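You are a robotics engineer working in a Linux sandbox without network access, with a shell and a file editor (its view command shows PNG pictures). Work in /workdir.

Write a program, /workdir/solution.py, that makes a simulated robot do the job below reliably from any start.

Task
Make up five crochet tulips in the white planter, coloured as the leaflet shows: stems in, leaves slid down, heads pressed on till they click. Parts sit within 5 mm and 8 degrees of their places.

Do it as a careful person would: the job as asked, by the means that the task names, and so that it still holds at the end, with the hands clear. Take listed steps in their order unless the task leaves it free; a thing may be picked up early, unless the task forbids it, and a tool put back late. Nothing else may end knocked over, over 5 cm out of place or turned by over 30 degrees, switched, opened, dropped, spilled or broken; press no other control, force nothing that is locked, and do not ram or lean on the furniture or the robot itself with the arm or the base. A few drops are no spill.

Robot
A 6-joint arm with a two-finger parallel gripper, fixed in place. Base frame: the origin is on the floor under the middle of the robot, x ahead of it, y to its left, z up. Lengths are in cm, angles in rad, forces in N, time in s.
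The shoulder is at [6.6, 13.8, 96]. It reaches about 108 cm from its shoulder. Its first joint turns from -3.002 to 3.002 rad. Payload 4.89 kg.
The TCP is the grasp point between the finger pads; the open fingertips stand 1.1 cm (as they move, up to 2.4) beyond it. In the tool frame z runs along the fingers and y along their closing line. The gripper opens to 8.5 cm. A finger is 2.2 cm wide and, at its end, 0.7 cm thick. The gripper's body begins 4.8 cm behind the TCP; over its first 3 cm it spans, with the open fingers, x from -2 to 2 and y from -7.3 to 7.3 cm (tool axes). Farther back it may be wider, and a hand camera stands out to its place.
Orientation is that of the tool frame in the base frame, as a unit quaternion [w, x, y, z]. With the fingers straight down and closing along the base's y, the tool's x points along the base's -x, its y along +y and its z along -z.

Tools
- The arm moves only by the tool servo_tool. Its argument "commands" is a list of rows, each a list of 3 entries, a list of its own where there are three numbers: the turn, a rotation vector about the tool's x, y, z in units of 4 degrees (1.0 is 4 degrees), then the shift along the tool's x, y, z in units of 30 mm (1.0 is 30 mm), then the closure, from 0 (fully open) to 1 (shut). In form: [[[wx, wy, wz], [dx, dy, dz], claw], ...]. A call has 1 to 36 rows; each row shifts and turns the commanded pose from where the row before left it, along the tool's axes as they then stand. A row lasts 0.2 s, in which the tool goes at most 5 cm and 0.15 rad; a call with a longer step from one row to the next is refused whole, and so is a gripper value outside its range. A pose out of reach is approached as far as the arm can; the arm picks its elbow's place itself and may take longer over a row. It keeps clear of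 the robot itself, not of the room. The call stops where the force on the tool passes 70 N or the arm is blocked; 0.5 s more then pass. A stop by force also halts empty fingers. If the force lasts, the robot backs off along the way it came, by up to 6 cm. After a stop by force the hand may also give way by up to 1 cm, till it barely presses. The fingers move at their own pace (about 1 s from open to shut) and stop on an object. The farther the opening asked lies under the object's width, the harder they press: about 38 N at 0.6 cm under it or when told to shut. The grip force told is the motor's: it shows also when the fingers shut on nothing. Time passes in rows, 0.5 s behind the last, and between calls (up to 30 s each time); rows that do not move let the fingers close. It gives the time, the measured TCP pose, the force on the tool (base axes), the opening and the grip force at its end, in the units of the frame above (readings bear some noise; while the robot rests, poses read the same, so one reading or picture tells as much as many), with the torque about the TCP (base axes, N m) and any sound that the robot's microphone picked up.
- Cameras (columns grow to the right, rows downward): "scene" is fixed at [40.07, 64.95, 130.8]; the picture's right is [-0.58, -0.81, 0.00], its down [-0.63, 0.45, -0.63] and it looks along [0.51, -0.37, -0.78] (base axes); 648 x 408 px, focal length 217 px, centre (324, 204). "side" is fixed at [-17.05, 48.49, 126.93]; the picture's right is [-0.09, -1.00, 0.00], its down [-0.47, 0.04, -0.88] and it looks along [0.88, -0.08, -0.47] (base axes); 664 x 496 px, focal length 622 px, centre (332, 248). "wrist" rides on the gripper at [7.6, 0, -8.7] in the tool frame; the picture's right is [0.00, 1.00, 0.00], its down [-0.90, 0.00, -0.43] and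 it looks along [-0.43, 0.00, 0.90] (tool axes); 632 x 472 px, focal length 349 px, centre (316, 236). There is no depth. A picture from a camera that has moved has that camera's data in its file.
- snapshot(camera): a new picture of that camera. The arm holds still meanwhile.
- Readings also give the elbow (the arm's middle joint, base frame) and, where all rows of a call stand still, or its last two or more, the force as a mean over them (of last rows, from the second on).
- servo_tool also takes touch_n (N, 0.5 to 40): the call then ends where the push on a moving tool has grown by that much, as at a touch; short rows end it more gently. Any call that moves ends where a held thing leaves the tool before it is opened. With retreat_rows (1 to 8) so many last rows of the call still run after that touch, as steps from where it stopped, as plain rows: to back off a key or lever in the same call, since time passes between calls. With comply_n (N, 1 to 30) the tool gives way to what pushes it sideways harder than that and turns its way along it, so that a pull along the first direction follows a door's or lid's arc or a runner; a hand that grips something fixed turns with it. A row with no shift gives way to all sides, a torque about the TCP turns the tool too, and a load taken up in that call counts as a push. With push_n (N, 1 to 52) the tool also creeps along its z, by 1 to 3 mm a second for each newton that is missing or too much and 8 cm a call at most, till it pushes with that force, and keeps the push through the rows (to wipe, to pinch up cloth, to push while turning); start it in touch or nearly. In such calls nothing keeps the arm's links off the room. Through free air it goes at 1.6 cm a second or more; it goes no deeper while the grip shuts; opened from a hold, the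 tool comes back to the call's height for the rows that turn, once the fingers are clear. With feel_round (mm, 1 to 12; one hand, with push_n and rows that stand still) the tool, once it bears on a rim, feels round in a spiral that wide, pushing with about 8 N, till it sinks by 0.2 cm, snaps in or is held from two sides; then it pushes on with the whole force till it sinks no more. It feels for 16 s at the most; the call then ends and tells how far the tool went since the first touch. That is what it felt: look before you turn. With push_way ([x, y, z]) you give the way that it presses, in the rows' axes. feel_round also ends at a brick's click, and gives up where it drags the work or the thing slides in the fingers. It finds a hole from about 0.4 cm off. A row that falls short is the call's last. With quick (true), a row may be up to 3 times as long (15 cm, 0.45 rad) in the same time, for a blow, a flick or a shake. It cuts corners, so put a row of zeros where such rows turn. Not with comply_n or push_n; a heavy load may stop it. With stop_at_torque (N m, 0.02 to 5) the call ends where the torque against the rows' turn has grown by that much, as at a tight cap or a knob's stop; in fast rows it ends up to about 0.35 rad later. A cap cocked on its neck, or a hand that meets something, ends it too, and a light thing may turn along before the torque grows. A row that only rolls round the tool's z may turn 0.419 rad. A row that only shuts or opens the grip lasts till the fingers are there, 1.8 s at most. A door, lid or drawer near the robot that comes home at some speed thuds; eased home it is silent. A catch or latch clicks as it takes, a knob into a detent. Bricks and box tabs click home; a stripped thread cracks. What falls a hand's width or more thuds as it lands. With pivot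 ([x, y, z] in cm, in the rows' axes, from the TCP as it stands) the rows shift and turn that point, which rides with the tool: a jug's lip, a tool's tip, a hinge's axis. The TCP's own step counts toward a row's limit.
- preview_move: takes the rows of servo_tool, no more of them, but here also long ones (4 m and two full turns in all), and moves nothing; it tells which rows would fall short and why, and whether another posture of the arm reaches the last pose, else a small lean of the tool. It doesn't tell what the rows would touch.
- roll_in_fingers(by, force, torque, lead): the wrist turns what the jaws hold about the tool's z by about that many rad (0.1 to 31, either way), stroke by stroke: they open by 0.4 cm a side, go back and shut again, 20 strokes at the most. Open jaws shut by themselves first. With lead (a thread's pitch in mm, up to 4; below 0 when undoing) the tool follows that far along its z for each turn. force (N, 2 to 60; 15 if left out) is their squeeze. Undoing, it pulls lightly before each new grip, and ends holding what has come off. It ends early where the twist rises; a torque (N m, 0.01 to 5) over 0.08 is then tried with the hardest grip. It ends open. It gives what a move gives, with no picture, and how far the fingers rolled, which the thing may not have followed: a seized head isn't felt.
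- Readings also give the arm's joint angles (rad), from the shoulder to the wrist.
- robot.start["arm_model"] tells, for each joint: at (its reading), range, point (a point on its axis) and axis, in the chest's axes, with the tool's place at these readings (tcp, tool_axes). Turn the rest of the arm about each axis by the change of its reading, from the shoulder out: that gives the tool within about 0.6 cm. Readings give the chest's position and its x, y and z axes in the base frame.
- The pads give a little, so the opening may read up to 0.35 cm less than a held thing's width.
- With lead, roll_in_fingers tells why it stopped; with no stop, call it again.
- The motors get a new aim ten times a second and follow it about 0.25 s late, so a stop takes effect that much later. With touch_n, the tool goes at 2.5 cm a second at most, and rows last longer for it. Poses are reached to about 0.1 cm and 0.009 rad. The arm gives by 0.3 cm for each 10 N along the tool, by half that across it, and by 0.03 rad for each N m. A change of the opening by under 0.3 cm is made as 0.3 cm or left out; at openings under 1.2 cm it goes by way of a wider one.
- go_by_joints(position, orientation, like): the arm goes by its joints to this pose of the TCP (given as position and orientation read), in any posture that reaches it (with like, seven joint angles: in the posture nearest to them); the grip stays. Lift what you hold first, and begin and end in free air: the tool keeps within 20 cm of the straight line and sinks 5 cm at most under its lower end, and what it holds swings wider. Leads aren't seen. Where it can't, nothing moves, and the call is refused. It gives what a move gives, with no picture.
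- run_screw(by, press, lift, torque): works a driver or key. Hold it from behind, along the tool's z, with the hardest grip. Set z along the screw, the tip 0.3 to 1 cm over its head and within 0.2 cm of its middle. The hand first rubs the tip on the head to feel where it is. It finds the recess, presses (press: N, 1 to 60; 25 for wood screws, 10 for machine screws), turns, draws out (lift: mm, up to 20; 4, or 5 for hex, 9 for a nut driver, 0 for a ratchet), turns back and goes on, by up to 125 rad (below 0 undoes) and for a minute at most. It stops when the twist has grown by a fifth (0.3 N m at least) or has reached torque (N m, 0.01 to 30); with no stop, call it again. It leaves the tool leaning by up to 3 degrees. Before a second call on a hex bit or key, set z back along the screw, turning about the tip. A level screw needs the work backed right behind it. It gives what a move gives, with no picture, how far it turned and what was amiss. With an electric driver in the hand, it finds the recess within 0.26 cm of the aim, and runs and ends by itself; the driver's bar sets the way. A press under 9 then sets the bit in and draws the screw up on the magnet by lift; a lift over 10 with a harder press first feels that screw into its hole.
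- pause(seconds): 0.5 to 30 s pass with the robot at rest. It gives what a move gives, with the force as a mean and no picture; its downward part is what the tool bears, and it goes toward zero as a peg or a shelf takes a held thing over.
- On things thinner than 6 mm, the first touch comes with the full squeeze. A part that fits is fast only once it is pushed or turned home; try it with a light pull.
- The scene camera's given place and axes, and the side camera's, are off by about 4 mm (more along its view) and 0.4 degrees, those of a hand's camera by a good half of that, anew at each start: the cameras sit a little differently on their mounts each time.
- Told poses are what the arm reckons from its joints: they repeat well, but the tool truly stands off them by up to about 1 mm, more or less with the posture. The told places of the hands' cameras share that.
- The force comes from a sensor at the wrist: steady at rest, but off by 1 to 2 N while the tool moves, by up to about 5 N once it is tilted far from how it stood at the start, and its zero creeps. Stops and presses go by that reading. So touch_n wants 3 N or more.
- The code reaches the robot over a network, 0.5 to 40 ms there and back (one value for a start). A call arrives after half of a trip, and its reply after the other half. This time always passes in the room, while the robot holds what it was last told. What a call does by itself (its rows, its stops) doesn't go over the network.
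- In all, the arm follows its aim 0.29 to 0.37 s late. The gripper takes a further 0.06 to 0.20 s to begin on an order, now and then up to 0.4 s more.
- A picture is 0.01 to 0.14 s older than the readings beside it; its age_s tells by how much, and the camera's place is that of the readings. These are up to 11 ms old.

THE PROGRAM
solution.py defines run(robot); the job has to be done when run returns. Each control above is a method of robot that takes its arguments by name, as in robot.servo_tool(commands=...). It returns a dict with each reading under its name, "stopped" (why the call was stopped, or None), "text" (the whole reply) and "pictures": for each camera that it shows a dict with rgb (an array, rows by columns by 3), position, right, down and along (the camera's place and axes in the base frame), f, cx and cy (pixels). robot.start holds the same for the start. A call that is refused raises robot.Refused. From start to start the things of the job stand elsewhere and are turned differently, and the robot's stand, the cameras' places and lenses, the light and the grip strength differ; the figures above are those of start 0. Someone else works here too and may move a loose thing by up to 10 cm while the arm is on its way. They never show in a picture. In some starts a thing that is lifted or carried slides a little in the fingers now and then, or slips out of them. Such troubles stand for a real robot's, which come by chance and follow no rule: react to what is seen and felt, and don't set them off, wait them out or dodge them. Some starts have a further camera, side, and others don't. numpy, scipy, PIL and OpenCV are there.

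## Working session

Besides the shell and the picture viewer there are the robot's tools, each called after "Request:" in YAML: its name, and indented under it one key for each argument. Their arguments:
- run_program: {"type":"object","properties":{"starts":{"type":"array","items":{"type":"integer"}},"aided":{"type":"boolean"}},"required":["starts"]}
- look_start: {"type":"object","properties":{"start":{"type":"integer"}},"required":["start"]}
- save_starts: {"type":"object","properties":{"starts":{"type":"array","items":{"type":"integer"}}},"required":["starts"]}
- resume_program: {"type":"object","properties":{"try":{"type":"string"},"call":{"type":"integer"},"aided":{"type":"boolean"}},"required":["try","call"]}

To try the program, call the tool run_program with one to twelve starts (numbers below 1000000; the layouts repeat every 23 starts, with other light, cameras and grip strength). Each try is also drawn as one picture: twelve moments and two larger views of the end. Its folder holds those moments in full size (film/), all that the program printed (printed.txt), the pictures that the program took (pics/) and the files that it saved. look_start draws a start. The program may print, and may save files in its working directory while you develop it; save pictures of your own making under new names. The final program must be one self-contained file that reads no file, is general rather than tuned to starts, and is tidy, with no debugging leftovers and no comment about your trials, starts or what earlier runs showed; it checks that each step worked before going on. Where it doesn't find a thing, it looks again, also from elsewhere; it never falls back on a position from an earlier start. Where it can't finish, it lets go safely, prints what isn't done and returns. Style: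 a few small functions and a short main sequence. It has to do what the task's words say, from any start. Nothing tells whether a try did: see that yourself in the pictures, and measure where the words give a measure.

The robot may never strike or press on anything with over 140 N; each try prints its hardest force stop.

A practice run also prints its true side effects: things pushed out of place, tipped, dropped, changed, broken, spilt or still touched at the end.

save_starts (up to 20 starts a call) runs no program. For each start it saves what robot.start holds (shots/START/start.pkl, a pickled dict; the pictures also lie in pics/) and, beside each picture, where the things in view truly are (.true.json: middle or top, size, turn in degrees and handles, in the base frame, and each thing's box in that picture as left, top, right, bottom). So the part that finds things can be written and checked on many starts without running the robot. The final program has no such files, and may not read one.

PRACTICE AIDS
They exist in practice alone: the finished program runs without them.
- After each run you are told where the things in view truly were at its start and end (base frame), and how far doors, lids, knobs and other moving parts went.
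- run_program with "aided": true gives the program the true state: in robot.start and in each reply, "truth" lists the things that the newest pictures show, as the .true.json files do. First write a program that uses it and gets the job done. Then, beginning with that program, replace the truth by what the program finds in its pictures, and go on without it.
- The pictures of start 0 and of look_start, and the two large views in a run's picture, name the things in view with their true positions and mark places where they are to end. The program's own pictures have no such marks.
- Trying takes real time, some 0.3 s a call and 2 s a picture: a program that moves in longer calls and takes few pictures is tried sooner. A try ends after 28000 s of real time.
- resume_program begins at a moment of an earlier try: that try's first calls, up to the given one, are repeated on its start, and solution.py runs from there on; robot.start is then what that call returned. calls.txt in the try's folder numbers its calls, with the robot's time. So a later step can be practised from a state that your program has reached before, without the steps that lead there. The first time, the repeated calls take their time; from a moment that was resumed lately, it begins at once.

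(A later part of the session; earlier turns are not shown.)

```bash
cd /workdir; cat src/a_geo.py src/c_view.py src/d_parts.py
```

```text
"""Makes up five crochet tulips in the white planter: stems in, leaves down, heads clicked on.

The hand camera finds the parts by fitting their outlines; a small planner picks a grip that
suits both the place where a part lies and the place where it goes. Lengths are in cm.
"""
import collections
import contextlib
import copy
import functools
import itertools

import cv2
import numpy as np
from scipy import ndimage
from scipy.optimize import least_squares
from scipy.spatial.transform import Rotation

X, Y, Z = np.eye(3)
DEG = np.pi / 180


class Trouble(Exception):
    """A step did not go as planned; the state has to be looked at again."""


# ---------------------------------------------------------------- frames (4 x 4 matrices)

def unit(v):
    v = np.asarray(v, float)
    return v / np.maximum(np.linalg.norm(v, axis=-1, keepdims=True), 1e-9)


def shift(v):
    v = np.asarray(v, float)
    T = np.broadcast_to(np.eye(4), v.shape[:-1] + (4, 4)).copy()
    T[..., :3, 3] = v
    return T


def turn(rotvec):
    rotvec = np.asarray(rotvec, float)
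    T = shift(np.zeros_like(rotvec))
    T[..., :3, :3] = Rotation.from_rotvec(rotvec.reshape(-1, 3)).as_matrix().reshape(T[..., :3, :3].shape)
    return T


def frame(origin, z, y):
    """The frame at origin with this z axis, its y axis as near to y as can be."""
    z = unit(z)
    x = unit(np.cross(y, z))
    T = shift(origin + 0 * x)
    T[..., :3, 0], T[..., :3, 1], T[..., :3, 2] = x, np.cross(z, x), z
    return T


def inverse(T):
    return np.linalg.inv(T)


def place(T):
    return T[..., :3, 3]


def axis(T, k=2):
    return T[..., :3, k]


def carry(T, points):
    """Points of the frame T, in the frame in which T is given."""
    return points @ np.swapaxes(T[..., :3, :3], -1, -2) + T[..., None, :3, 3]


def rotvec(T):
    return Rotation.from_matrix(T[..., :3, :3]).as_rotvec()


def heading(angle):
    angle = np.asarray(angle, float)
    return np.stack([np.cos(angle), np.sin(angle), 0 * angle], -1)


def circle(radius, count):
    return radius * heading(2 * np.pi * np.arange(count) / count)


def between(a, b):
    """The angle between two directions."""
    return np.arccos(np.clip(np.sum(unit(a) * unit(b), -1), -1, 1))


def apart(A, B):
    return np.linalg.norm(place(A) - place(B), axis=-1)


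def blend(A, B, fractions):
    """Poses on the straight way from A to B."""
    s = np.asarray(fractions, float)[:, None]
    return shift(s * (place(B) - place(A))) @ A @ turn(s * rotvec(inverse(A) @ B))


def grid(*ranges):
    return np.stack(np.meshgrid(*ranges, indexing="ij"), -1)


# ---------------------------------------------------------------- the arm and the hand

UPPER_ARM, FOREARM, SIDE_STEP, WRIST_LINK, TOOL_LENGTH = 42.5, 39.2, 13.4, 10.0, 24.2
JOINT_LOW = np.array([-2.9, -1.5, 0.22, -1.05, 0.45, -2.99])
JOINT_HIGH = np.array([2.9, 1.85, 2.72, 4.65, 2.69, 2.99])
MAST = np.array([-13.7, -15.6])
FULL_GAP, SHUT = 8.5, 0.025
CAMERA = frame(np.array([7.58, 0.0, -8.72]), [-0.4303, 0, 0.9027], [-0.9027, 0, -0.4303])


class Arm:
    """Kinematics of the arm in its elbow-up posture."""

    def __init__(self, start):
        self.shoulder = np.add(start["chest position"], start["arm_model"]["point"][0])
        self.barred = []

    def links(self, q):
        """Elbow, end of the forearm, the two wrist centres and the tool's pose."""
        out = heading(q[..., 0])
        side = np.cross(Z, out)
        lift, bend, pitch, yaw, roll = (q[..., k, None] for k in range(1, 6))
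        tip = lift + bend - pitch
        link = out * np.cos(tip) - Z * np.sin(tip)
        z = (-Z * np.cos(tip) - out * np.sin(tip)) * np.sin(yaw) + side * np.cos(yaw)
        x = -link * np.cos(roll) - np.cross(z, link) * np.sin(roll)
        elbow = self.shoulder + UPPER_ARM * (out * np.sin(lift) + Z * np.cos(lift))
        fore = elbow + FOREARM * (out * np.sin(lift + bend) + Z * np.cos(lift + bend))
        inner = fore + SIDE_STEP * side
        outer = inner + WRIST_LINK * link
        return elbow, fore, inner, outer, frame(outer + TOOL_LENGTH * z, z, np.cross(z, x))

    def pose(self, q):
        return self.links(q)[-1]

    def joints(self, T):
        """Joint angles for tool poses; not a number where they are out of reach."""
        x, z = axis(T, 0), axis(T)
        w = place(T) - TOOL_LENGTH * z - self.shoulder
        with np.errstate(invalid="ignore"):
            pan = np.arctan2(w[..., 1], w[..., 0]) - np.arcsin(SIDE_STEP / np.hypot(w[..., 0], w[..., 1]))
            out = heading(pan)
            side = np.cross(Z, out)
            link = unit(np.cross(z, side))
            w = w - WRIST_LINK * link
            far, up = np.sum(w * out, -1), w[..., 2]
            bend = np.arccos((far ** 2 + up ** 2 - UPPER_ARM ** 2 - FOREARM ** 2) / (2 * UPPER_ARM * FOREARM))
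        lift = np.arctan2(far, up) - np.arctan2(FOREARM * np.sin(bend), UPPER_ARM + FOREARM * np.cos(bend))
        pitch = lift + bend - np.arctan2(-link[..., 2], np.sum(link * out, -1))
        roll = np.arctan2(-np.sum(x * np.cross(z, link), -1), -np.sum(x * link, -1))
        return np.stack([pan, lift, bend, pitch, between(z, side), roll], -1)

    def slack(self, q):
        """How far the arm is from its joints' ends, its mast, itself and postures that failed (below 0: beyond)."""
        elbow, fore, _, _, T = self.links(q)
        forearm = elbow[..., None, :] + np.linspace(0, 1.05, 8)[:, None] * (fore - elbow)[..., None, :]
        around = forearm - self.shoulder
        mast = np.linalg.norm(around[..., :2] - MAST, axis=-1) - 9.7 - 0.35 * np.maximum(around[..., 2] - 42, 0)
        palm = carry(T, np.array([[0, 0, 0], [5, 0, -10]]))
        hand = np.linalg.norm(palm[..., None, :] - forearm[..., None, :, :], axis=-1) - 13
        limits = [q - JOINT_LOW, JOINT_HIGH - q, mast / 30, hand.min(-1) / 30]
        limits += [np.linalg.norm((q - bad)[..., :5], axis=-1, keepdims=True) - 0.25 for bad in self.barred]
        return np.nan_to_num(np.concatenate(limits, -1).min(-1), nan=-1.0)

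    def balls(self, q):
        """Centres and radii of balls that fill the forearm and the wrist, with room to spare."""
        elbow, fore, inner, outer, T = self.links(q)
        s = np.linspace(0, 1, 4)[:, None]
        ends = ((fore + 0.45 * (elbow - fore), fore), (fore + 0.2 * (fore - inner), inner),
                (inner + 0.3 * (inner - outer), outer), (outer - 3 * axis(T), outer + 7 * axis(T)))
        centres = np.concatenate([a[..., None, :] + s * (b - a)[..., None, :] for a, b in ends], -2)
        return centres, np.repeat([7.0, 7.0, 6.8, 5.6], 4)


def knuckle(gap):
    """Where the finger's inner link meets the finger: y and z in the tool's frame."""
    y = gap / 2 + 0.75
    return np.array([0, y, -7.75 + np.sqrt(5.73 ** 2 - (y - 1.3) ** 2)])


def solid(T, half, radius=0.0):
    """A box with rounded edges; with no width it is a rod, with no size a ball."""
    return T, np.asarray(half, float), radius


def bar(a, b, width, radius):
    a, b = np.asarray(a, float), np.asarray(b, float)
    T = frame((a + b) / 2, b - a, np.cross(b - a, X + 1e-3 * Y))
    return solid(T, [width, 0, np.linalg.norm(b - a) / 2], radius)


def hand_solids(gap):
    """The gripper and its camera in the tool's frame; the first ten solids are the fingers."""
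    k = knuckle(gap)
    swing = np.arcsin((k[1] - 1.3) / 5.73)
    outer = k + [0, 2.0, -0.6]
    driver = np.array([0, 3.06, -8.35]) + 3.2 * np.array([0, np.sin(swing + 1.03), np.cos(swing + 1.03)])
    finger = [solid(shift([0, gap / 2 + 0.35, k[2] + 2.57]), [0.8, 0.05, 1.58], 0.3),
              solid(shift([0, gap / 2 + 0.98, k[2] + 2.1]), [0.5, 0.02, 1.45], 0.3),
              bar(k, outer, 0.75, 0.6), bar(k, [0, 1.3, -7.75], 1.35, 0.6), bar(outer, driver, 0.85, 0.65)]
    body = [solid(shift([0, 0, -6.0]), [0.5, 1.0, 0], 1.1), solid(shift([0, 0, -8.6]), [0, 2.3, 0], 2.2),
            solid(shift([0, 0, -12.2]), [1.7, 1.7, 0], 2.0), solid(shift([0, 0, -15.5]), [0, 0, 1.0], 3.9),
            solid(shift([-4.45, 0, -10.35]), [0.3, 0.5, 0.9], 1.1),
            solid(CAMERA @ shift([0, 0, -1.2]), [0.5, 0.5, 0.3], 1.15), bar([7, 0, -10.9], [3.7, 0, -12.3], 0, 1.0)]
    return finger + [(turn(np.pi * Z) @ T, h, r) for T, h, r in finger] + body


def balls_of(solids):
    """Centres and radii of balls that fill these solids."""
    centres, radii = [], []
    for T, half, radius in solids:
        counts = [1 if h < 0.1 else int(np.ceil(2 * h / (1.7 * radius))) + 1 for h in half]
        points = grid(*(np.linspace(-h, h, n) * (n > 1) for h, n in zip(half, counts))).reshape(-1, 3)
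        centres.append(carry(T, points))
        radii.append(np.full(len(points), radius + max(h * (n == 1) for h, n in zip(half, counts))))
    return np.concatenate(centres), np.concatenate(radii)


def corners(T, half, radius):
    return carry(T, grid([-1, 1], [-1, 1], [-1, 1]).reshape(-1, 3) * (half + radius))


def distance(points, body):
    """Signed distance of points from a solid."""
    T, half, radius = body
    d = np.abs((points - place(T)) @ T[:3, :3]) - half
    return np.linalg.norm(np.maximum(d, 0), axis=-1) + np.minimum(d.max(-1), 0) - radius


def blocks_sight(eye, points, body):
    """Whether a solid's box lies between the eye and each point."""
    T, half, radius = body
    start, way = (eye - place(T)) @ T[:3, :3], (points - eye) @ T[:3, :3]
    way = np.where(np.abs(way) < 1e-9, 1e-9, way)
    a, b = (-half - radius - start) / way, (half + radius - start) / way
    enter, leave = np.minimum(a, b).max(-1), np.maximum(a, b).min(-1)
    return (enter < leave) & (enter < 1) & (enter > 0)


# ---------------------------------------------------------------- pictures

OTHER, TABLE, GREEN, PINK, RED, YELLOW, WOOD, SOIL, PALE, HIDDEN = range(10)
PITCH, SOIL_TOP = 5.2, 5.3
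SOIL_CHROMA = np.array([0.39, -0.28])
HOLES = np.outer(np.arange(-2, 3), PITCH * X) + SOIL_TOP * Z


class Lens:
    """What is learnt about a camera: how it sits on its mount, and its colour cast."""

    def __init__(self):
        self.mount = np.eye(4)
        self.cast = np.zeros(2)


def chroma(rgb):
    """Logarithms of red and of blue over green."""
    smooth = np.log(cv2.GaussianBlur(rgb.astype(np.float32), (0, 0), 0.7) + 3)
    return smooth[..., ::2] - smooth[..., 1:2]


def colour_labels(rgb, cast):
    r, b = np.moveaxis(chroma(rgb) - cast, -1, 0)
    warm = (r > 0.08) & (b < -0.13)
    rules = ((GREEN, (r < -0.33) & (b < -0.2) & (r + b < -0.72)),
             (PINK, (r > 0.5) & (b > 0.3 * r)), (RED, (r > 0.95) & (b > -0.15)),
             (YELLOW, (r > -0.2) & (b < -0.45 - 0.9 * np.maximum(r, -r))),
             (SOIL, warm & (r > 0.25) & (r > -0.95 * b)), (WOOD, (r > -0.05) & (b < -0.22)),
             (TABLE, (r < -0.12) & (r > -0.55) & (b > -0.3 * r) & (b < 0.5)),
             (PALE, (np.abs(r) < 0.25) & (np.abs(b) < 0.3)))
    labels = np.select([rule for _, rule in rules], [label for label, _ in rules], OTHER).astype(np.uint8)
    yellow = (labels == YELLOW).astype(np.uint8)
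    labels[yellow > cv2.morphologyEx(yellow, cv2.MORPH_OPEN, np.ones((5, 5)))] = OTHER
    return labels


def pixels(image, uv):
    """Bilinear samples of an image."""
    flat = uv.reshape(-1, 1, 2).astype(np.float32)
    parts = [cv2.remap(image, flat[k:k + 30000], None, cv2.INTER_LINEAR, borderMode=cv2.BORDER_REPLICATE)
             for k in range(0, len(flat), 30000)]
    return np.concatenate(parts).reshape(uv.shape[:-1] + image.shape[2:])


class View:
    """One picture, with its camera and, for the hand camera, the hand that is in it."""

    def __init__(self, picture, lens, gap=None):
        self.rgb, self.lens, self.f = np.asarray(picture["rgb"]), lens, picture["f"]
        self.centre = np.array([picture["cx"], picture["cy"]]) - 0.5
        self.told = frame(np.asarray(picture["position"], float), picture["along"], picture["down"])
        self.tool = self.told @ inverse(CAMERA)
        self.hand = [] if gap is None else [(self.tool @ T, h, r) for T, h, r in hand_solids(gap)[:10]]
        self.relabel()

    @property
    def camera(self):
        return self.told @ self.lens.mount

    def relabel(self):
        self.labels = colour_labels(self.rgb, self.lens.cast)
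        covered = cv2.dilate(self.mask([corners(*body) for body in self.hand]), np.ones((9, 9))) > 0
        self.labels[covered & ~np.isin(self.labels, (GREEN, PINK, RED, YELLOW))] = HIDDEN

    def without(self, clouds):
        """The same picture with all that these convex point clouds cover taken as hidden."""
        view = copy.copy(self)
        view.labels = np.where(cv2.dilate(self.mask(clouds), None) > 0, HIDDEN, self.labels).astype(np.uint8)
        return view

    def from_tool(self):
        """The same picture with the tool's frame as the world."""
        view = copy.copy(self)
        view.told = CAMERA
        return view

    def project(self, points):
        camera = self.camera
        local = (points - place(camera)) @ camera[:3, :3]
        return local[..., :2] / np.maximum(local[..., 2:], 0.5) * self.f + self.centre

    def rays(self, uv):
        local = np.concatenate([(uv - self.centre) / self.f, np.ones_like(uv[..., :1])], -1)
        return unit(local) @ self.camera[:3, :3].T

    def on_level(self, uv, height):
        """Where the rays through these pixels meet a level plane."""
        eye, rays = place(self.camera), self.rays(uv)
        return eye + rays * (height - eye[2]) / np.minimum(rays[..., 2:], -1e-3)

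    def label_at(self, uv):
        column, row = np.moveaxis(np.rint(np.clip(uv, -9, 9999)).astype(int), -1, 0)
        rows, columns = self.labels.shape
        inside = (column >= 0) & (column < columns) & (row >= 0) & (row < rows)
        return np.where(inside, self.labels[row * inside, column * inside], HIDDEN)

    def label_of(self, points):
        return self.label_at(self.project(points))

    def mask(self, clouds):
        """The pixels that these convex point clouds cover."""
        image = np.zeros(self.rgb.shape[:2], np.uint8)
        for cloud in clouds:
            uv = np.clip(self.project(cloud), -3000, 3000)
            cv2.fillConvexPoly(image, cv2.convexHull(np.rint(uv * 8).astype(np.int32)), 1, shift=3)
        return image


def find_rings(view):
    """Pixel centres of the white rings round the holes in the brown soil."""
    rgb = view.rgb.astype(np.float32)
    blue = cv2.GaussianBlur(rgb[..., 2], (0, 0), 0.6)
    relief = cv2.morphologyEx(blue, cv2.MORPH_TOPHAT, np.ones((13, 13)))
    bright = (relief > 0.45 * cv2.dilate(relief, np.ones((7, 7)))) & (relief > 12)
    contours, nesting = cv2.findContours(bright.astype(np.uint8), cv2.RETR_CCOMP, cv2.CHAIN_APPROX_NONE)
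    found = []
    for k, contour in enumerate(contours):
        if nesting[0, k, 2] < 0 or nesting[0, k, 3] >= 0 or not 16 < len(contour) < 160:
            continue
        _, size, _ = cv2.fitEllipse(contour)
        if abs(cv2.contourArea(contour) / (np.pi * size[0] * size[1] / 4) - 1) > 0.1 or min(size) < 0.35 * max(size):
            continue
        disc = cv2.drawContours(np.zeros(blue.shape, np.uint8), [contour], 0, 1, -1)
        wide = cv2.dilate(disc, np.ones((5, 5)))
        soil = np.median(rgb[cv2.dilate(wide, np.ones((5, 5))) > wide], 0)
        white = np.percentile(blue[disc > 0], 85)
        if soil[0] > 1.15 * soil[1] and soil[0] > 1.35 * soil[2] and white > 1.5 * soil[2]:
            weight = np.maximum(np.clip((blue - soil[2]) / (white - soil[2]), 0, 1) * wide, cv2.erode(disc, None))
            found.append(ndimage.center_of_mass(weight)[::-1])
    return np.reshape(found, (-1, 2))


def level_pose(x):
    """The upright pose for a place and a turn about the vertical."""
    return shift(x[:3]) @ turn(x[3] * Z)


def planter_from_rings(view):
    """The planter's pose from a picture that shows all five of its holes, or None."""
    rings = find_rings(view)
    for ends in itertools.combinations(rings, 2):
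        a, b = view.on_level(np.array(ends), place(view.camera)[2] - 1)
        scale = 4 * PITCH / np.linalg.norm(b - a)
        middle = place(view.camera) + scale * ((a + b) / 2 - place(view.camera))
        pose = level_pose(np.append(middle - SOIL_TOP * Z, np.arctan2(*(b - a)[1::-1])))
        misses = np.linalg.norm(view.project(carry(pose, HOLES))[:, None] - rings, axis=-1).min(1)
        if misses.max() < 2 and 10 < scale < 70:
            return pose if axis(pose, 1) @ middle > 0 else pose @ turn(np.pi * Z)
    return None


def calibrate(views, planter):
    """Fits the camera's mount and the planter's pose to the holes as seen from several sides."""
    lens, sightings = views[0].lens, []
    for view in views:
        for ring in find_rings(view):
            misses = np.linalg.norm(view.project(carry(planter, HOLES)) - ring, axis=-1)
            if misses.min() < 16:
                sightings.append((view, misses.argmin(), ring))

    def errors(x):
        lens.mount = shift(x[4:7]) @ turn(x[7:])
        holes = carry(planter @ level_pose(x), HOLES)
        return np.concatenate([(view.project(holes[k]) - ring) / 0.4 for view, k, ring in sightings]
                              + [x[4:7] / 0.2, x[7:] / 0.004])

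    best = least_squares(errors, np.zeros(10), loss="soft_l1", f_scale=2.0).x
    errors(best)
    return planter @ level_pose(best)


def balance_colours(views, planter):
    """Takes the camera's colour cast from the planter's soil."""
    soil = carry(planter, grid(np.linspace(-12, 12, 25), [-1.8, 1.8], [SOIL_TOP]).reshape(-1, 3))
    samples = [pixels(chroma(view.rgb), view.project(soil))[view.label_of(soil) != HIDDEN] for view in views]
    views[0].lens.cast = np.median(np.concatenate(samples), 0) - SOIL_CHROMA
    for view in views:
        view.relabel()


# ---------------------------------------------------------------- the things and their outlines

STEM_LENGTH, STEM_DEPTH, SOCKET_DEPTH, BLOCK_FLOOR = 14.2, 3.7, 1.2, 0.4
BLADE = shift([0.85, 0, 1.29]) @ turn(21.1 * DEG * Y)
BLADE_EDGE = [[0, 0.22], [0.75, 0.67], [1.88, 1.03], [3.23, 1.17], [4.65, 1.04], [6.0, 0.69], [6.9, 0.35], [7.5, 0.03]]
CALYX = [[0, 0.66], [0.33, 1.13], [0.72, 1.36], [1.1, 1.52]]
PETALS = [[1.1, 1.5], [1.67, 1.69], [2.31, 1.77], [3.0, 1.76], [3.68, 1.6], [4.32, 1.33], [4.89, 0.97]]
HALF_TURN = turn(np.pi * Z)


def lathe(profile):
    """Points on a round body, from pairs of height and radius."""
    return np.concatenate([circle(r, 24) + z * Z for z, r in profile])


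def block_solid(half):
    return solid(shift(half[2] * Z), half)


def rod(low, high, radius, x=0.0):
    return solid(shift([x, 0, (low + high) / 2]), [0, 0, (high - low) / 2 - radius], radius)


class Shape:
    """A kind of thing: convex pieces of one colour each, and solids for keeping clear of it.

    Above the height ragged its outline differs from side to side and is not used.
    """

    def __init__(self, name, pieces, solids, middle, probes, ragged=np.inf):
        self.name, self.pieces, self.solids, self.middle = name, pieces, solids, middle * Z
        self.colour, self.ragged = pieces[0][0], ragged
        self.probes = [(label, np.reshape(points, (-1, 3)) - self.middle) for label, points in probes]


def stem_shape():
    pieces = [(GREEN, lathe([[0, 0.39], [13.0, 0.39]])), (PALE, lathe([[13.0, 0.265], [14.05, 0.265], [14.2, 0.15]]))]
    return Shape("stem", pieces, [rod(0, STEM_LENGTH, 0.4)], 8.0, [(GREEN, np.outer(np.linspace(3.5, 12.5, 9), Z))])


def leaf_shape():
    blade = np.array([[0.175 * x * w, y * w, z] for z, w in BLADE_EDGE for x, y in ((1, 0), (-1, 0), (0, 1), (0, -1))])
    inner = np.array([[0, y, z] for z, w in ((1.5, 0.4), (3.3, 0.8), (5.0, 0.6), (6.6, 0)) for y in (-w, w)])
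    sides = (BLADE, HALF_TURN @ BLADE)
    pieces = [(GREEN, lathe([[0.1, 0.87], [2.7, 0.87]]))] + [(GREEN, carry(side, blade)) for side in sides]
    solids = [solid(shift(1.4 * Z), [0.2, 0.2, 0.8], 0.6)]
    solids += [solid(side @ shift(z * Z), [0, y, length], 0.25)
               for side in sides for z, y, length in ((3.3, 0.85, 2.0), (4.2, 0.2, 3.15))]
    tube = [[0, y, z] for y in (-0.5, 0.5) for z in (0.4, 1.4, 2.4)]
    probes = np.concatenate([tube] + [carry(side, inner) for side in sides])
    return Shape("leaf", pieces, solids, 1.4, [(GREEN, probes)])


def head_shape(colour):
    solids = [solid(shift(z * Z), [0, 0, 0], radius) for z, radius in ((1.3, 1.4), (2.4, 1.8), (3.6, 1.5))]
    probes = [(colour, np.outer([1.8, 2.6, 3.4, 4.2, 4.6], Z)), (GREEN, np.outer([0.3, 0.6], Z))]
    return Shape("head", [(colour, lathe(PETALS)), (GREEN, lathe(CALYX))], solids, 2.4, probes, 4.6)


def box_shape(name, colour, half, face, extras=()):
    """A box that stands on the table; face is the part of it that has the colour."""
    top = face[:, 2].max()
    probes = grid(*(np.linspace(0.5 - size, size - 0.5, n) for size, n in zip(face.max(0), (7, 2))), [top - 0.2])
    return Shape(name, [(colour, face)], [block_solid(half), *extras], top - 0.2, [(colour, probes)])


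def wood_shape(name, half, extras=()):
    return box_shape(name, WOOD, half, corners(*block_solid(half)), extras)


STEM, LEAF = stem_shape(), leaf_shape()
HEADS = {colour: head_shape(colour) for colour in (PINK, YELLOW, RED)}
BLOCK = wood_shape("block", [7.5, 4.5, 1.5])
RACK = wood_shape("rack", [12.7, 2.48, 0.7], [rod(1.0, 2.9, 0.35, x) for x in HOLES[:, 0]])
PLANTER = box_shape("planter", SOIL, [13.7, 3.7, 2.75], grid([-13.1, 13.1], [-3.1, 3.1], [5.5]).reshape(-1, 3))
RING = Shape("ring", [(PALE, lathe([[0, 0.69]]))], [], 0, [])
TIP = Shape("tip", [(GREEN, lathe([[9.5, 0.39], [13.0, 0.39]])), STEM.pieces[1]], [], STEM_LENGTH, [])
STANDING = (PLANTER, BLOCK, RACK)


class Thing:
    """A shape in a pose."""

    def __init__(self, shape, pose):
        self.shape, self.pose = shape, pose

    @property
    def middle(self):
        return carry(self.pose, self.shape.middle[None])[0]

    @property
    def solids(self):
        return [(self.pose @ T, half, radius) for T, half, radius in self.shape.solids]


def outline(view, thing):
    """Points on a thing's outline in a view, their outward directions and the colour within."""
    hulls = []
    for label, cloud in thing.shape.pieces:
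        cloud = carry(thing.pose, cloud)
        uv = view.project(cloud)
        order = cv2.convexHull(uv.astype(np.float32), returnPoints=False)[:, 0]
        order = np.append(order, order[0])
        outward = unit(np.diff(uv[order], axis=0))[:, ::-1] * [1, -1]
        hulls.append((label, cloud[order], uv[order], outward, np.linalg.norm(cloud.mean(0) - place(view.camera))))
    found = []
    for label, rim, uv, outward, depth in hulls:
        run = np.append(0, np.cumsum(np.linalg.norm(np.diff(uv, axis=0), axis=1)))
        count = int(np.clip(run[-1] / 5, 8, 70))
        side, part = np.divmod(np.interp((np.arange(count) + 0.5) / count * run[-1], run, np.arange(len(run))), 1)
        side = np.minimum(side.astype(int), len(outward) - 1)
        points = rim[side] + part[:, None] * (rim[side + 1] - rim[side])
        seen = (points - place(thing.pose)) @ axis(thing.pose) < thing.shape.ragged
        for other, _, other_uv, other_outward, other_depth in hulls:
            if other_uv is not uv and (other == label or other_depth < depth):
                seen &= np.sum((view.project(points)[:, None] - other_uv[:-1]) * other_outward, -1).max(1) > 1.5
        found.append((points[seen], outward[side[seen]], np.full(seen.sum(), label)))
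    return [np.concatenate(column) for column in zip(*found)]


def edge_offsets(view, uv, outward, colours, reach):
    """How far outward from each pixel its colour ends; not a number where no edge is near."""
    steps = np.arange(-reach, reach + 4.0)
    labels = view.label_at(uv[:, None] + steps[:, None] * outward[:, None])
    inside = labels == colours[:, None]
    outside = ~inside & (labels != HIDDEN)
    ends = inside[:, :-3] & outside[:, 1:-2] & outside[:, 2:-1] & outside[:, 3:]
    offsets = steps[np.where(ends, np.abs(steps[:-3] + 0.5), np.inf).argmin(1)] + 0.5
    for _ in range(2):
        across = offsets[:, None] + np.linspace(-2, 2, 9)
        profile = pixels(view.rgb, uv[:, None] + across[..., None] * outward[:, None]).astype(float)
        contrast = profile[:, :1] - profile[:, -1:]
        share = np.sum((profile - profile[:, -1:]) * contrast, -1) / (np.sum(contrast ** 2, -1) + 1)
        offsets = offsets - 2.25 + 0.5 * np.clip(share, 0, 1).sum(1)
    return np.where(ends.any(1), offsets, np.nan)


def compare(view, thing, screens, reach):
    """For each outline point in sight: how far the picture's edge is from it, and how it follows the pose."""
    points, outward, colours = outline(view, thing)
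    eye, uv = place(view.camera), view.project(points)
    depth = (points - eye) @ axis(view.camera)
    seen = (view.label_at(uv + 3 * outward) != HIDDEN) & (depth > 3)
    for body in screens if seen.any() else ():
        seen &= ~blocks_sight(eye, points + 0.2 * unit(eye - points), body)
    if not seen.any():
        return np.zeros(0), np.zeros((0, 6))
    points, outward, uv = points[seen], outward[seen], uv[seen]
    pull = np.column_stack([view.f * outward, -np.sum(outward * (uv - view.centre), 1)]) @ view.camera[:3, :3].T
    pull /= depth[seen, None]
    slopes = np.hstack([pull, np.cross(points - thing.middle, pull)])
    return edge_offsets(view, uv, outward, colours[seen], reach), slopes


def support(thing, views, screens=(), slack=1.5):
    """The share of a thing's visible outline that lies on edges in the pictures, and how much is visible."""
    offsets = np.concatenate([compare(view, thing, screens, int(slack) + 2)[0] for view in views])
    return np.sum(np.abs(offsets) < slack) / (len(offsets) + 3), len(offsets)


def fit(thing, views, screens=(), doubt=(2, 2, 2, 0.5, 0.5, 0.5), reach=12):
    """The thing moved so that its outline follows the pictures; doubt bounds its shift and turn."""
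    moved, trust = Thing(thing.shape, thing.pose), np.diag(1 / np.square(doubt))
    for _ in range(16):
        error = np.append(moved.middle - thing.middle, rotvec(moved.pose @ inverse(thing.pose)))
        normal, push = trust.copy(), -trust @ error
        for view in views:
            offsets, slopes = compare(view, moved, screens, reach)
            found = np.isfinite(offsets)
            offsets, slopes = offsets[found], slopes[found]
            weights = 40 / (found.sum() + 20) / (1 + (3 * offsets / reach) ** 2)
            normal += slopes.T @ (weights[:, None] * slopes)
            push += slopes.T @ (weights * offsets)
        step = np.linalg.solve(normal, push)
        moved.pose = shift(moved.middle + step[:3]) @ turn(step[3:]) @ shift(-moved.middle) @ moved.pose
        change = np.linalg.norm(step * [1, 1, 1, 3, 3, 3])
        if reach == 3 and change < 0.015:
            break
        reach = max(3, reach * 2 // 3) if change < 0.3 else reach
    return moved
```

```bash
cd /workdir; cat src/e_find.py
```

```text
# ---------------------------------------------------------------- finding the things

CELL = 0.4
SPACE_LOW, SPACE_HIGH = np.array([-56, -40, 0.2]), np.array([40, 24, 21])
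YARN = (GREEN, PINK, RED, YELLOW)


class Evidence:
    """How well the pictures agree that each cell over the table has a colour which nothing known accounts for."""

    def __init__(self, views, planter, known, ground):
        self.origin = planter.pose
        local = grid(*(np.arange(low, high, CELL) for low, high in zip(SPACE_LOW, SPACE_HIGH)))
        self.cells = carry(self.origin, local.reshape(-1, 3)).reshape(local.shape)
        parts = [thing for thing in known if thing.shape not in STANDING]
        clouds = [carry(part.pose, cloud) for part in parts for _, cloud in part.shape.pieces]
        labels = np.array([view.without(clouds).label_of(self.cells) for view in views])
        self.share = {}
        for colour in YARN + (WOOD, SOIL):
            some = (labels == colour).sum(0) >= 2
            ayes, noes = np.zeros((2, some.sum()))
            for view, seen in zip(views, labels[:, some]):
                weight = np.select([np.isin(seen, (HIDDEN, OTHER)), np.isin(seen, YARN)], [0, 0.2], 1)
                in_sight = ~blocks_sight(place(view.camera), self.cells[some] + 0.5 * Z, planter.solids[0])
                ayes += (seen == colour) * (in_sight | (colour == SOIL))
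                noes += weight * (seen != colour) * in_sight
            self.share[colour] = np.zeros(some.shape, np.float32)
            self.share[colour][some] = ayes / (ayes + 1.5 * noes + 1)
        self.keep_within(ground)
        for thing in known:
            self.explain(thing)

    def explain(self, thing):
        """Clears the cells that a thing takes up, so that it is not found twice."""
        for colour, _ in thing.shape.probes:
            cells = np.nonzero(self.share[colour])
            near = np.min([distance(self.cells[cells], body) for body in thing.solids], 0) < 0.6
            self.share[colour][tuple(index[near] for index in cells)] = 0

    def keep_within(self, ground):
        """Clears the cells beside the table and on the leaflet."""
        for colour, share in self.share.items():
            cells = np.nonzero(share)
            points, overhang = self.cells[cells], 8.0 if colour == GREEN else 3.0
            share[cells] *= (ground.inside(points) > -overhang) & (distance(points, ground.walls[0]) > 0.3)

    def guesses(self, shape, count=5):
        """The poses that put the most of a shape into cells of its colours."""
        turns, rim = turns_of(shape), 20
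        thick = ndimage.uniform_filter(self.share[shape.colour], 3)
        if shape in STANDING:
            thick *= np.abs(self.cells[..., 2] - place(self.origin)[2] - shape.middle[2]) < 0.55 * CELL
        budget = int(2e7 / len(turns) / sum(len(points) for _, points in shape.probes))
        cells = np.argwhere(thick > 0.1)
        cells = cells[np.argsort(-thick[tuple(cells.T)])[:budget]]
        middles, scores = self.cells[tuple(cells.T)], 0
        for label, points in shape.probes:
            share = np.pad(ndimage.maximum_filter(self.share[label], 2) + self.share[label], rim) / 2
            strides = np.array(share.strides) // share.itemsize
            offsets = np.rint(carry(turns, points) / CELL).astype(int) @ strides
            scores = scores + share.take(((cells + rim) @ strides)[:, None, None] + offsets, mode="clip").sum(-1)
        scores /= sum(len(points) for _, points in shape.probes)
        while count and scores.max(initial=0) > 0.3:
            i, j = np.unravel_index(scores.argmax(), scores.shape)
            pose = shift(middles[i] - place(self.origin)) @ self.origin @ turns[j] @ shift(-shape.middle)
            pose[2, 3] = place(self.origin)[2] if shape in STANDING else pose[2, 3]
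            yield Thing(shape, pose)
            if shape.name == "head":
                yield Thing(shape, shift(middles[i] - shape.middle))
            alike = between(axis(turns), axis(turns[j])) < 0.6
            scores[np.ix_(np.linalg.norm(middles - middles[i], axis=1) < 2.0, alike)] = 0
            count -= 1


def directions(count):
    """Directions spread evenly over the sphere."""
    height = 1 - 2 * np.arange(count) / (count - 1)
    return heading(np.arange(count) * 2.39996) * np.sqrt(1 - height ** 2)[:, None] + height[:, None] * Z


def turns_of(shape):
    """A net over the ways in which a thing of this shape can be turned."""
    spins = turn(np.outer(np.arange(-np.pi / 2, np.pi / 2, (3 if shape in STANDING else 12) * DEG), Z))
    if shape in STANDING:
        return spins
    ways = directions(500 if shape is STEM else 200)
    tilts = frame(np.zeros(3), ways[(ways[:, 2] > -0.3) | (shape.name == "head")], [0.6, 0.8, 0.01])
    return (tilts[:, None] @ spins).reshape(-1, 4, 4) if shape is LEAF else tilts


class Ground:
    """A map of the table top: where it is bare, where it ends, and where the leaflet stands."""

    def __init__(self, views, planter):
        self.local = grid(np.arange(-70, 50, CELL), np.arange(-50, 50, CELL), [0])[:, :, 0]
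        self.origin, self.cells = planter.pose, carry(planter.pose, self.local)
        labels = np.array([view.label_of(self.cells) for view in views])
        blue, seen = (labels == TABLE).sum(0), (labels != HIDDEN).sum(0)
        patches, _ = ndimage.label(ndimage.binary_opening(blue >= np.maximum(1, 0.15 * seen), iterations=2))
        sizes = np.bincount(patches.ravel())
        self.bare = (patches > 0) & (sizes[patches] > 0.05 * sizes[1:].max(initial=0))
        if not self.bare.any():
            raise Trouble("the table is not in sight")
        self.rim = cv2.convexHull(self.cells[self.bare][:, :2].astype(np.float32))[:, 0]
        self.walls = self.leaflet()
        self.strange = ~self.bare & (seen >= 2) & ((labels == PALE).sum(0) < 0.5 * seen)

    def inside(self, points):
        """How far points are within the table's rim."""
        inward = unit(np.roll(self.rim, -1, 0) - self.rim)[:, ::-1] * [-1, 1]
        return (points[..., :2] @ inward.T - np.sum(self.rim * inward, 1)).min(-1)

    def leaflet(self):
        """Solids for the leaning leaflet and the wall, from the line where the table ends behind the planter."""
        beyond = ndimage.maximum_filter1d(np.roll(self.bare, -1, 1), 24, 1, origin=-12)
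        edge = self.local[self.bare & ~beyond & (self.local[..., 1] > 2)]
        angles = np.arange(-45, 45, 0.5) * DEG
        offsets = heading(angles + np.pi / 2) @ edge[np.abs(edge[:, 0]) < 18].T
        votes = np.array([np.histogram(row, np.arange(4, 34, CELL))[0] for row in offsets])
        i, j = np.unravel_index(ndimage.uniform_filter1d(votes * 1.0, 3, 1).argmax(), votes.shape)
        line = turn(angles[i] * Z) @ shift((4 + (j + 0.5) * CELL) * Y)
        along = carry(inverse(line), edge)
        along = along[(np.abs(along[:, 1]) < 0.7) & (np.abs(along[:, 0]) < 40), 0]
        foot = self.origin @ line @ shift(np.mean(np.percentile(along, [2, 98])) * X if len(along) else 0 * X)
        return [solid(foot @ turn(-27 * DEG * X) @ shift([0, 6, 15]), [22, 6, 15]),
                solid(foot @ shift([0, 29, 40]), [90, 10, 40])]

    def clutter(self, things):
        """Tall boxes over whatever else stands on the table."""
        strange = self.strange & (self.inside(self.cells) > 1.0)
        points = self.cells[strange]
        far = distance(points + 6 * Z, self.walls[0]) > 6
        for body in (body for thing in things for body in thing.solids):
            far &= distance(points, body) > 2.5
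        strange[strange] = far
        patches, count = ndimage.label(ndimage.binary_opening(strange, np.ones((3, 3))))
        boxes = [cv2.minAreaRect(self.cells[patches == k + 1][:, :2].astype(np.float32)) for k in range(count)]
        return [solid(level_pose([*centre, place(self.origin)[2] + 5, angle * DEG]), [size[0] / 2, size[1] / 2, 5], 1.0)
                for centre, size, angle in boxes]


def at_rest(thing):
    """Takes out the small tilt that the fit leaves in a thing which stands upright or a head which lies."""
    up = axis(thing.pose)
    for rest in [Z] + [unit(up * [1, 1, 0])] * bool(thing.shape.name == "head" and abs(up[2]) < 0.5):
        if between(up, rest) < 3.5 * DEG:
            thing.pose = shift(thing.middle) @ turn(np.cross(up, rest)) @ shift(-thing.middle) @ thing.pose
    return thing


def share_missing(thing, view, screens):
    """The share of a thing's body at which a picture shows only what lies behind it."""
    points = carry(thing.pose, thing.shape.probes[0][1] + thing.shape.middle)
    labels = view.label_of(points)
    for body in screens:
        labels[blocks_sight(place(view.camera), points, body)] = HIDDEN
    behind = (TABLE,) if thing.shape in STANDING else (TABLE, WOOD, SOIL) + (PALE,) * (thing.shape is not STEM)
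    return np.isin(labels, behind).sum() / (np.sum(labels != HIDDEN) + 2)


END_FOR_END = shift(13.0 * Z) @ turn(np.pi * X)
WANTED = ((PLANTER, 1), (BLOCK, 1), (RACK, 2),
          (HEADS[RED], 1), (HEADS[YELLOW], 2), (HEADS[PINK], 2), (LEAF, 5), (STEM, 5))


class Bench:
    """Everything that is known to be on the table."""

    def __init__(self, planter):
        self.planter, self.things, self.fixed = planter, [planter], []

    @property
    def level(self):
        return place(self.planter.pose)[2]

    def of(self, shape):
        return [thing for thing in self.things if thing.shape is shape]

    def screens(self, shape=None):
        """The boxes that may hide a part."""
        return [thing.solids[0] for thing in self.things if thing.shape in STANDING and shape not in STANDING]

    def solids(self, without=()):
        return self.fixed + [body for thing in self.things if thing not in without for body in thing.solids]

    def locate(self, guess, views):
        """The guess fitted to the pictures; boxes stand on the table, and stems in the block on their holes' floors."""
        screens = self.screens(guess.shape)
        if guess.shape in STANDING:
            return fit(guess, views, screens, (2, 2, 0.001, 0.001, 0.001, 0.3))
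        thing = fit(guess, views, screens)
        foot = np.append(thing.middle[:2], self.level + BLOCK_FLOOR)
        in_block = any(distance(foot, block.solids[0]) < 0 for block in self.of(BLOCK))
        if thing.shape is STEM and axis(thing.pose)[2] > 0.98 and in_block:
            return fit(Thing(STEM, shift(foot)), views, screens, (0.5, 0.5, 0.001, 0.01, 0.01, 0.01))
        if thing.shape is STEM:
            reverse = fit(Thing(STEM, thing.pose @ END_FOR_END), views, screens)
            return max(thing, reverse, key=lambda way: np.prod(support(way, views, screens)))
        return thing

    def confirm(self, guesses, views):
        """Adds the guess that fits the pictures best, if it fits well enough and is not known yet."""
        best, enough = None, 0
        for thing in (self.locate(guess, views) for guess in guesses):
            slack, least = (2.5, 0.4) if thing.shape in STANDING else (1.5, 0.55)
            share, count = support(thing, views, self.screens(thing.shape), slack)
            new = all(np.linalg.norm(thing.middle - other.middle) > 1.5 for other in self.of(thing.shape))
            if new and count > 30 and share > max(enough, least):
                best, enough = thing, share
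            if enough > 0.78:
                break
        if best:
            best.share = enough  # dev
            self.things.append(at_rest(best))
        return best

    def missing(self, load=None):
        """The shapes of which not all are found, on the table or in the hand."""
        return [shape for shape, count in WANTED if len(self.of(shape)) + bool(load and load.shape is shape) < count]

    def planted(self):
        """The parts that stand in the planter's row."""
        parts = [thing for thing in self.things if thing.shape not in STANDING]
        local = [(thing, inverse(self.planter.pose) @ thing.pose) for thing in parts]
        return [thing for thing, T in local if abs(T[0, 3]) < 12 and abs(T[1, 3]) < 1.2 and T[2, 2] > 0.9]

    def follow_row(self, row, motion, views):
        """Keeps the planted parts, which hide each other and go with the planter, unless the pictures deny them."""
        for thing in row:
            thing.pose = motion @ thing.pose
        for thing in row:
            screens = self.screens() + [body for other in row if other is not thing for body in other.solids]
            spins = {"stem": (), "leaf": (0, 30, -30, 60, -60, 90), "head": (0,)}[thing.shape.name]
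            guesses = [Thing(thing.shape, thing.pose @ turn(spin * DEG * Z)) for spin in spins]
            fits = [fit(guess, views, screens, (0.3, 0.3, 0.3, 0.03, 0.03, 0.3), 6) for guess in guesses]
            seen = max(fits, key=lambda fitted: support(fitted, views, screens)[0], default=thing)
            thing.share = support(seen, views, screens)[0]  # dev
            note("  row", thing.shape.name, place(inverse(self.planter.pose) @ seen.pose), rotvec(seen.pose @ inverse(thing.pose)) / DEG, round(thing.share, 2), round(np.mean([share_missing(seen, view, screens) for view in views]), 2))  # dev
            if np.mean([share_missing(seen, view, screens) for view in views]) < 0.15:
                thing.pose = at_rest(seen).pose
                self.things.append(thing)

    def seek(self, shapes, known, views, load):
        """Finds the things of these shapes, first where they were last."""
        for shape, thing in itertools.product(shapes, known):
            if thing.shape is shape and shape in self.missing(load):
                self.confirm([thing], views)
        lacking = [shape for shape in shapes if shape in self.missing(load)]
        evidence = lacking and Evidence(views, self.planter, self.things, self.ground)
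        for shape in lacking:
            while shape in self.missing(load) and self.confirm(evidence.guesses(shape), views):
                evidence.explain(self.things[-1])

    def study(self, views, load=None):
        """Finds everything anew."""
        row, before = self.planted(), self.planter.pose
        known, self.things = [thing for thing in self.things if thing not in row], []
        self.ground = Ground(views, self.planter)
        self.seek([PLANTER], known, views, load)
        self.things = self.things or [self.planter]
        self.planter = self.things[0]
        self.follow_row(row, self.planter.pose @ inverse(before), views)
        self.seek([shape for shape, _ in WANTED[1:]], known, views, load)
        self.fixed = self.ground.walls + self.ground.clutter(self.things)

    def glance(self, view):
        """Raises Trouble if a picture shows that something is no longer where it was."""
        for thing in self.things:
            near = np.linalg.norm(thing.middle - place(view.camera)) < 45
            allowed = 0.25 if thing.shape in STANDING else 0.55
            if near and share_missing(thing, view, self.screens(thing.shape)) > allowed:
                raise Trouble(f"a {thing.shape.name} is not where it was")
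```

```bash
cd /workdir; cat src/f_plan.py
```

```text
# ---------------------------------------------------------------- grips and ways

STANDOFF = 9.0
Grip = collections.namedtuple("Grip", "pose gap width cost settled", defaults=[None])


class Grips:
    """Ways to hold a part: the tool's pose on it, the opening to come with, the width held, a cost,
    and the tool's pose on it once the fingers have shut, if they turn it."""

    def __init__(self, rows):
        self.rows = list(rows)
        self.pose = np.array([row.pose for row in self.rows])
        self.gap = np.array([row.gap for row in self.rows])
        self.cost = np.array([row.cost for row in self.rows])

    def __getitem__(self, chosen):
        return Grips(self.rows[k] for k in chosen)

    @property
    def settled(self):
        return Grips(row if row.settled is None else row._replace(pose=row.settled) for row in self.rows)


@functools.cache
def hand_balls(gap):
    return balls_of(hand_solids(gap))


def from_above(height, lean, short):
    """A grip across a round part; the hand leans off its axis and stops short of it."""
    return shift(height * Z) @ turn((np.pi + lean * DEG) * Y) @ shift(-short * Z)


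def on_blade(along, lean, side, short, bend=0):
    """A grip on the faces of a leaf's blade; bend tilts the hand out of the blade's plane."""
    way = [0, np.sin(lean * DEG), -np.cos(lean * DEG)]
    return BLADE @ frame(along * Z, way, side * X) @ turn(side * bend * DEG * X) @ shift(-short * Z)


def by_the_tips(height, lean):
    """A grip so shallow that it takes a stem which lies on the table."""
    short = 2.12 + (0.11 + 0.8 * abs(np.cos(lean * DEG))) / abs(np.sin(lean * DEG))
    return Grip(from_above(height, lean, short), 1.8, 0.79, 1.0 + 0.1 * max(8 - height, 0))


def stem_grips():
    for sign, height in itertools.product((-1, 1), (11.3, 12.4)):
        for lean in range(15 * (sign < 0), 91, 15):
            yield Grip(from_above(height, sign * lean, 0.7), 1.8, 0.79, 0.004 * lean + 0.1 * (height - 11.3))
    for sign, height, lean in itertools.product((-1, 1), (8.5, 10.0, 11.3, 12.4), (60, 72, 80, 90)):
        yield by_the_tips(height, sign * lean)


def leaf_grips():
    for sign, side in itertools.product((-1, 1), (-1, 1)):
        for lean, along in itertools.product((0, 20, 30, 40, 55, 70, 85)[sign < 0:], (4.5, 5.5)):
            yield Grip(on_blade(along, sign * lean, side, 0.9), 1.5, 0.15, 0.004 * lean)
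        for lean, short in ((45, 2.0), (55, 1.9), (70, 1.7), (90, 1.5), (110, 1.7)):
            yield Grip(on_blade(4.3, sign * lean, side, short), 1.5, 0.15, 0.4 + 0.004 * lean)
        for lean in (0, 20, 40)[sign < 0:]:
            yield Grip(on_blade(5.3, sign * lean, side, 1.1, 18), 2.2, 0.15, 1.0, on_blade(5.3, sign * lean, side, 1.1))


def head_grips():
    for lean, short in itertools.product(range(-120, 121, 15), (1.0, 1.5)):
        cost = 0.004 * abs(abs(lean) - 65) + 0.4 * (lean >= 0) + 0.1 * (short - 1.0)
        yield Grip(from_above(2.55, lean, short), 4.4, 3.56, cost)


def rough_grips(name):
    """Grips that serve only to move a part: low on a stem, on a sleeve, over a calyx, or aslant."""
    if name == "stem":
        for sign, height, lean in itertools.product((-1, 1), range(1, 14), (55, 70, 90, 110, 125)):
            yield by_the_tips(height, sign * lean)
    if name == "leaf":
        for height, lean, short in itertools.product((1.2, 1.7), (70, 85, 100, 115), (1.85, 2.1)):
            for flip in (np.eye(4), HALF_TURN):
                yield Grip(from_above(height, lean, short) @ flip, 2.4, 1.74, short - 1.0)
        for sign, side, lean, bend in itertools.product((-1, 1), (-1, 1), (30, 50, 70, 90, 110), (-26, 26)):
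            settled = on_blade(4.8, sign * lean, side, 1.4)
            yield Grip(on_blade(4.8, sign * lean, side, 1.4, bend), 2.6, 0.15, 1.2, settled)
    if name == "head":
        for lean, short in itertools.product(range(132, 229, 12), (1.0, 1.5)):
            yield Grip(from_above(2.3, lean, short), 4.4, 3.56, 0.6)
        for slant, lean, aside in itertools.product(range(0, 360, 30), (0, -22, 22), (0, -0.6, 0.6)):
            T = shift(2.45 * Z) @ turn(slant * DEG * X) @ from_above(0, 90 + lean, 1.5) @ shift(aside * X)
            span = carry(inverse(T), np.concatenate([cloud for _, cloud in HEADS[RED].pieces]))[:, 1]
            width = round(np.ptp(span), 1)
            yield Grip(T @ shift((span.max() + span.min()) / 2 * Y), width + 0.7, width, 0.9 + 0.5 * abs(aside))


@functools.cache
def grips_for(name, rough=False):
    """The grips with which the open hand itself keeps clear of the part."""
    shape, rows = {"stem": (STEM, stem_grips), "leaf": (LEAF, leaf_grips), "head": (HEADS[RED], head_grips)}[name]

    def clear(grip):
        centres, radii = hand_balls(grip.gap)
        points = carry(grip.pose @ shift(-np.outer(np.linspace(0, STANDOFF, 10), Z)), centres)
        return min((distance(points, body) - radii).min() for body in shape.solids) > 0.1

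    return Grips(filter(clear, itertools.chain(rows(), rough_grips(name) if rough else ())))


PINCH_POINTS = {"stem": np.outer(np.arange(1, 13.5, 2), Z), "head": np.array([2.4 * Z]),
                "leaf": np.concatenate([[1.3 * Z]] + [carry(side, np.outer([3.3, 4.7, 6.0], Z))
                                                      for side in (BLADE, HALF_TURN @ BLADE)])}


def slants():
    """Turns of a hand that points down, from upright to steeply slanted, with its camera on either side."""
    yaw, tilt, roll, flip = grid(range(0, 360, 15), (0, 15, 30, 42, 53, 64), (0, -18, 18), (0, 180)).reshape(-1, 4).T
    return turn(np.outer(yaw * DEG, Z)) @ turn(np.outer(roll * DEG, X)) @ turn(
        np.outer(np.pi - tilt * DEG, Y)) @ turn(np.outer(flip * DEG, Z))


def pinch_grip(part, point, T, gap):
    """The grip of a pinch at this point; the fingers turn the part about the vertical till it is narrowest."""
    centres, radii = balls_of(part.solids)
    near = centres[np.linalg.norm(centres - point, axis=1) < (0 if part.shape.name == "head" else 1.6)]
    angles = np.arange(-45, 46, 5) * DEG
    turned = shift(point) @ turn(np.outer(angles, Z)) @ shift(-point) @ T
    k = np.argmin(np.ptp(np.vstack([near, point]) @ axis(turned, 1).T, axis=0) + 0.2 * np.abs(angles))
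    cost = 0.5 + abs(angles[k]) + 0.1 * gap + abs(axis(T, 1)[2])
    return Grip(inverse(part.pose) @ T, gap, None, cost, inverse(part.pose) @ turned[k])


def spins_of(shape):
    """The turns about its own axis that leave a part looking the same."""
    return turn(np.outer(np.arange(0, 360, 180 if shape is LEAF else 12) * DEG, Z))


class Planner:
    """Rates grips and finds ways among the things on the bench."""

    def __init__(self, arm):
        self.arm, self.level = arm, -np.inf

    def clearance(self, poses, balls, solids, enough=2.0):
        """The least distance of the arm, the hand and its load from the solids; -1 if out of reach."""
        q = self.arm.joints(poses)
        reached, result = self.arm.slack(q) > 0, np.full(len(poses), -1.0)
        if not reached.any():
            return result
        links, thickness = self.arm.balls(q[reached])
        centres = np.concatenate([carry(poses[reached], balls[0]), links], 1)
        radii = np.tile(np.append(balls[1], thickness), len(centres))
        points = centres.reshape(-1, 3)
        least, columns = np.minimum(points[:, 2] - self.level - radii, enough), points.T.copy()
        for body in solids:
            T, half, radius = body
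            span = np.abs(T[:3, :3]) @ half + radius + enough
            near = np.flatnonzero(np.abs(columns[0] - T[0, 3]) < span[0] + radii)
            for k in (1, 2):
                near = near[np.abs(columns[k, near] - T[k, 3]) < span[k] + radii[near]]
            if len(near):
                least[near] = np.minimum(least[near], distance(points[near], body) - radii[near])
        result[reached] = least.reshape(len(centres), -1).min(1)
        return result

    def costs(self, poses, gaps, solids, rise):
        """What each pose of the tool costs. The hand has to be free to come along its fingers, and to go up by rise."""
        room, slack = np.full(len(poses), 1.2), np.full(len(poses), 0.4)
        steps = [(0, 0), (0, rise), (STANDOFF, 0), (2, 0), (4, 0), (6.5, 0)]
        steps += [(0, up) for up in np.arange(1.5, rise - 0.5, 2)]
        for (back, up), gap in itertools.product(steps, np.unique(gaps)):
            alive = np.flatnonzero((room > 0.08) & (gaps == gap))
            moved = shift(up * Z) @ poses[alive] @ shift(-back * Z)
            room[alive] = np.minimum(room[alive], self.clearance(moved, hand_balls(gap), solids, 1.2))
            slack[alive] = np.minimum(slack[alive], self.arm.slack(self.arm.joints(moved)))
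        with np.errstate(divide="ignore"):
            cost = 0.2 / room + 0.04 / slack + 0.3 * (1 + axis(poses)[:, 2]) + 0.3 * axis(poses, 1)[:, 2] ** 2
        return np.where((room > 0.08) & (slack > 0.02), cost, np.inf)

    def rate(self, grips, thing, solids, rise):
        """For each grip on a thing, the cost of its best spin and that pose of the tool."""
        poses = thing.pose @ spins_of(thing.shape) @ grips.pose[:, None]
        gaps = np.repeat(grips.gap, poses.shape[1])
        costs = self.costs(poses.reshape(-1, 4, 4), gaps, solids, rise).reshape(poses.shape[:2])
        return costs.min(1), poses[np.arange(len(poses)), costs.argmin(1)]

    def pinches(self, part, solids):
        """Makeshift grips by the fingertips, at any angle, for a part that lies awkwardly."""
        rows, pads = [], shift([[0, 0, -1.3], [0, 0, -1.9], [0.8, 0, -2.12], [-0.8, 0, -2.12]])
        gaps = (4.4, 5.4) if part.shape.name == "head" else (1.8, 2.8, 4.0)
        for point in carry(part.pose, PINCH_POINTS[part.shape.name]):
            poses = (shift(point + 0.11 * Z) @ slants()[:, None] @ pads).reshape(-1, 4, 4)
            for gap in gaps:
                poses = poses[self.clearance(poses, hand_balls(gap), solids, 0.2) > 0.08]
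                wide = np.isfinite(self.costs(poses, np.full(len(poses), gap), part.solids, 0))
                rows += [pinch_grip(part, point, T, gap) for T in poses[wide]]
                poses = poses[~wide]
        return Grips(sorted(rows, key=lambda row: row.cost)[::1 + len(rows) // 200])

    def sweep(self, A, B, fractions):
        """Poses from A to B: the grasp point goes straight while the joints turn evenly."""
        s = np.asarray(fractions)[:, None]
        start, end = self.arm.joints(A), self.arm.joints(B)
        poses = self.arm.pose(start + s * (end - start))
        poses[:, :3, 3] = place(A) + s * (place(B) - place(A))
        return poses

    def extent(self, A, B):
        """About how far the parts of the hand move on such a sweep."""
        poses = self.sweep(A, B, np.linspace(0, 1, 7))
        return apart(A, B) + 15 * np.linalg.norm(rotvec(inverse(poses[:-1]) @ poses[1:]), axis=1).sum()

    def way(self, A, B, balls, solids, margin):
        """The corners of a clear way from A to B, or None. Near its ends it may be as tight as they are."""
        ends = np.array([A, B])
        tight = self.clearance(ends, balls, solids, margin)

        def clear(start, end):
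            poses = self.sweep(start, end, np.linspace(0, 1, int(self.extent(start, end) / 1.2) + 3))[1:]
            away = np.linalg.norm(carry(poses, 10 * np.eye(3))[:, None] - carry(ends, 10 * np.eye(3)), axis=-1).max(-1)
            needed = np.minimum(margin, (tight - 0.25 + 0.08 * away).min(1))
            room = self.clearance(poses, balls, solids, margin)
            return np.all((room >= needed) & (room > -1))

        def exits(T):
            """Ways out from T: straight ones, and one that goes on to a high pose with the fingers down."""
            home, q = unit((self.arm.shoulder - place(T)) * [1, 1, 0]), self.arm.joints(T)
            poses = [shift(up * Z + pull * home) @ T for up in (4, 8, 13, 19, 26) for pull in (0, 5, 11)]
            poses = [pose for pose in poses if self.arm.slack(self.arm.joints(pose)) > 0.03]
            ways = [[T]] + [[T, pose] for pose in poses if clear(T, pose)]
            hub = self.arm.pose(np.array([max(q[0], -1.55), 0.45, 1.2, 1.65, np.pi / 2, np.clip(q[5], -2.5, 2.5)]))
            return ways, next(([*way, hub] for way in ways[::-1] if clear(way[-1], hub)), None)

        if tight[1] == -1 or np.isnan(self.arm.joints(A)).any():
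            return None
        if clear(A, B):
            return [B]
        (outs, far_out), (ins, far_in) = exits(A), exits(B)
        pairs = sorted(itertools.product(outs, ins), key=lambda pair: apart(A, pair[0][-1]) + apart(pair[1][-1], B))
        for out, back in pairs[1:120] + [(far_out, far_in)] * bool(far_out and far_in):
            if clear(out[-1], back[-1]):
                return out[1:] + back[::-1]
        return None
```

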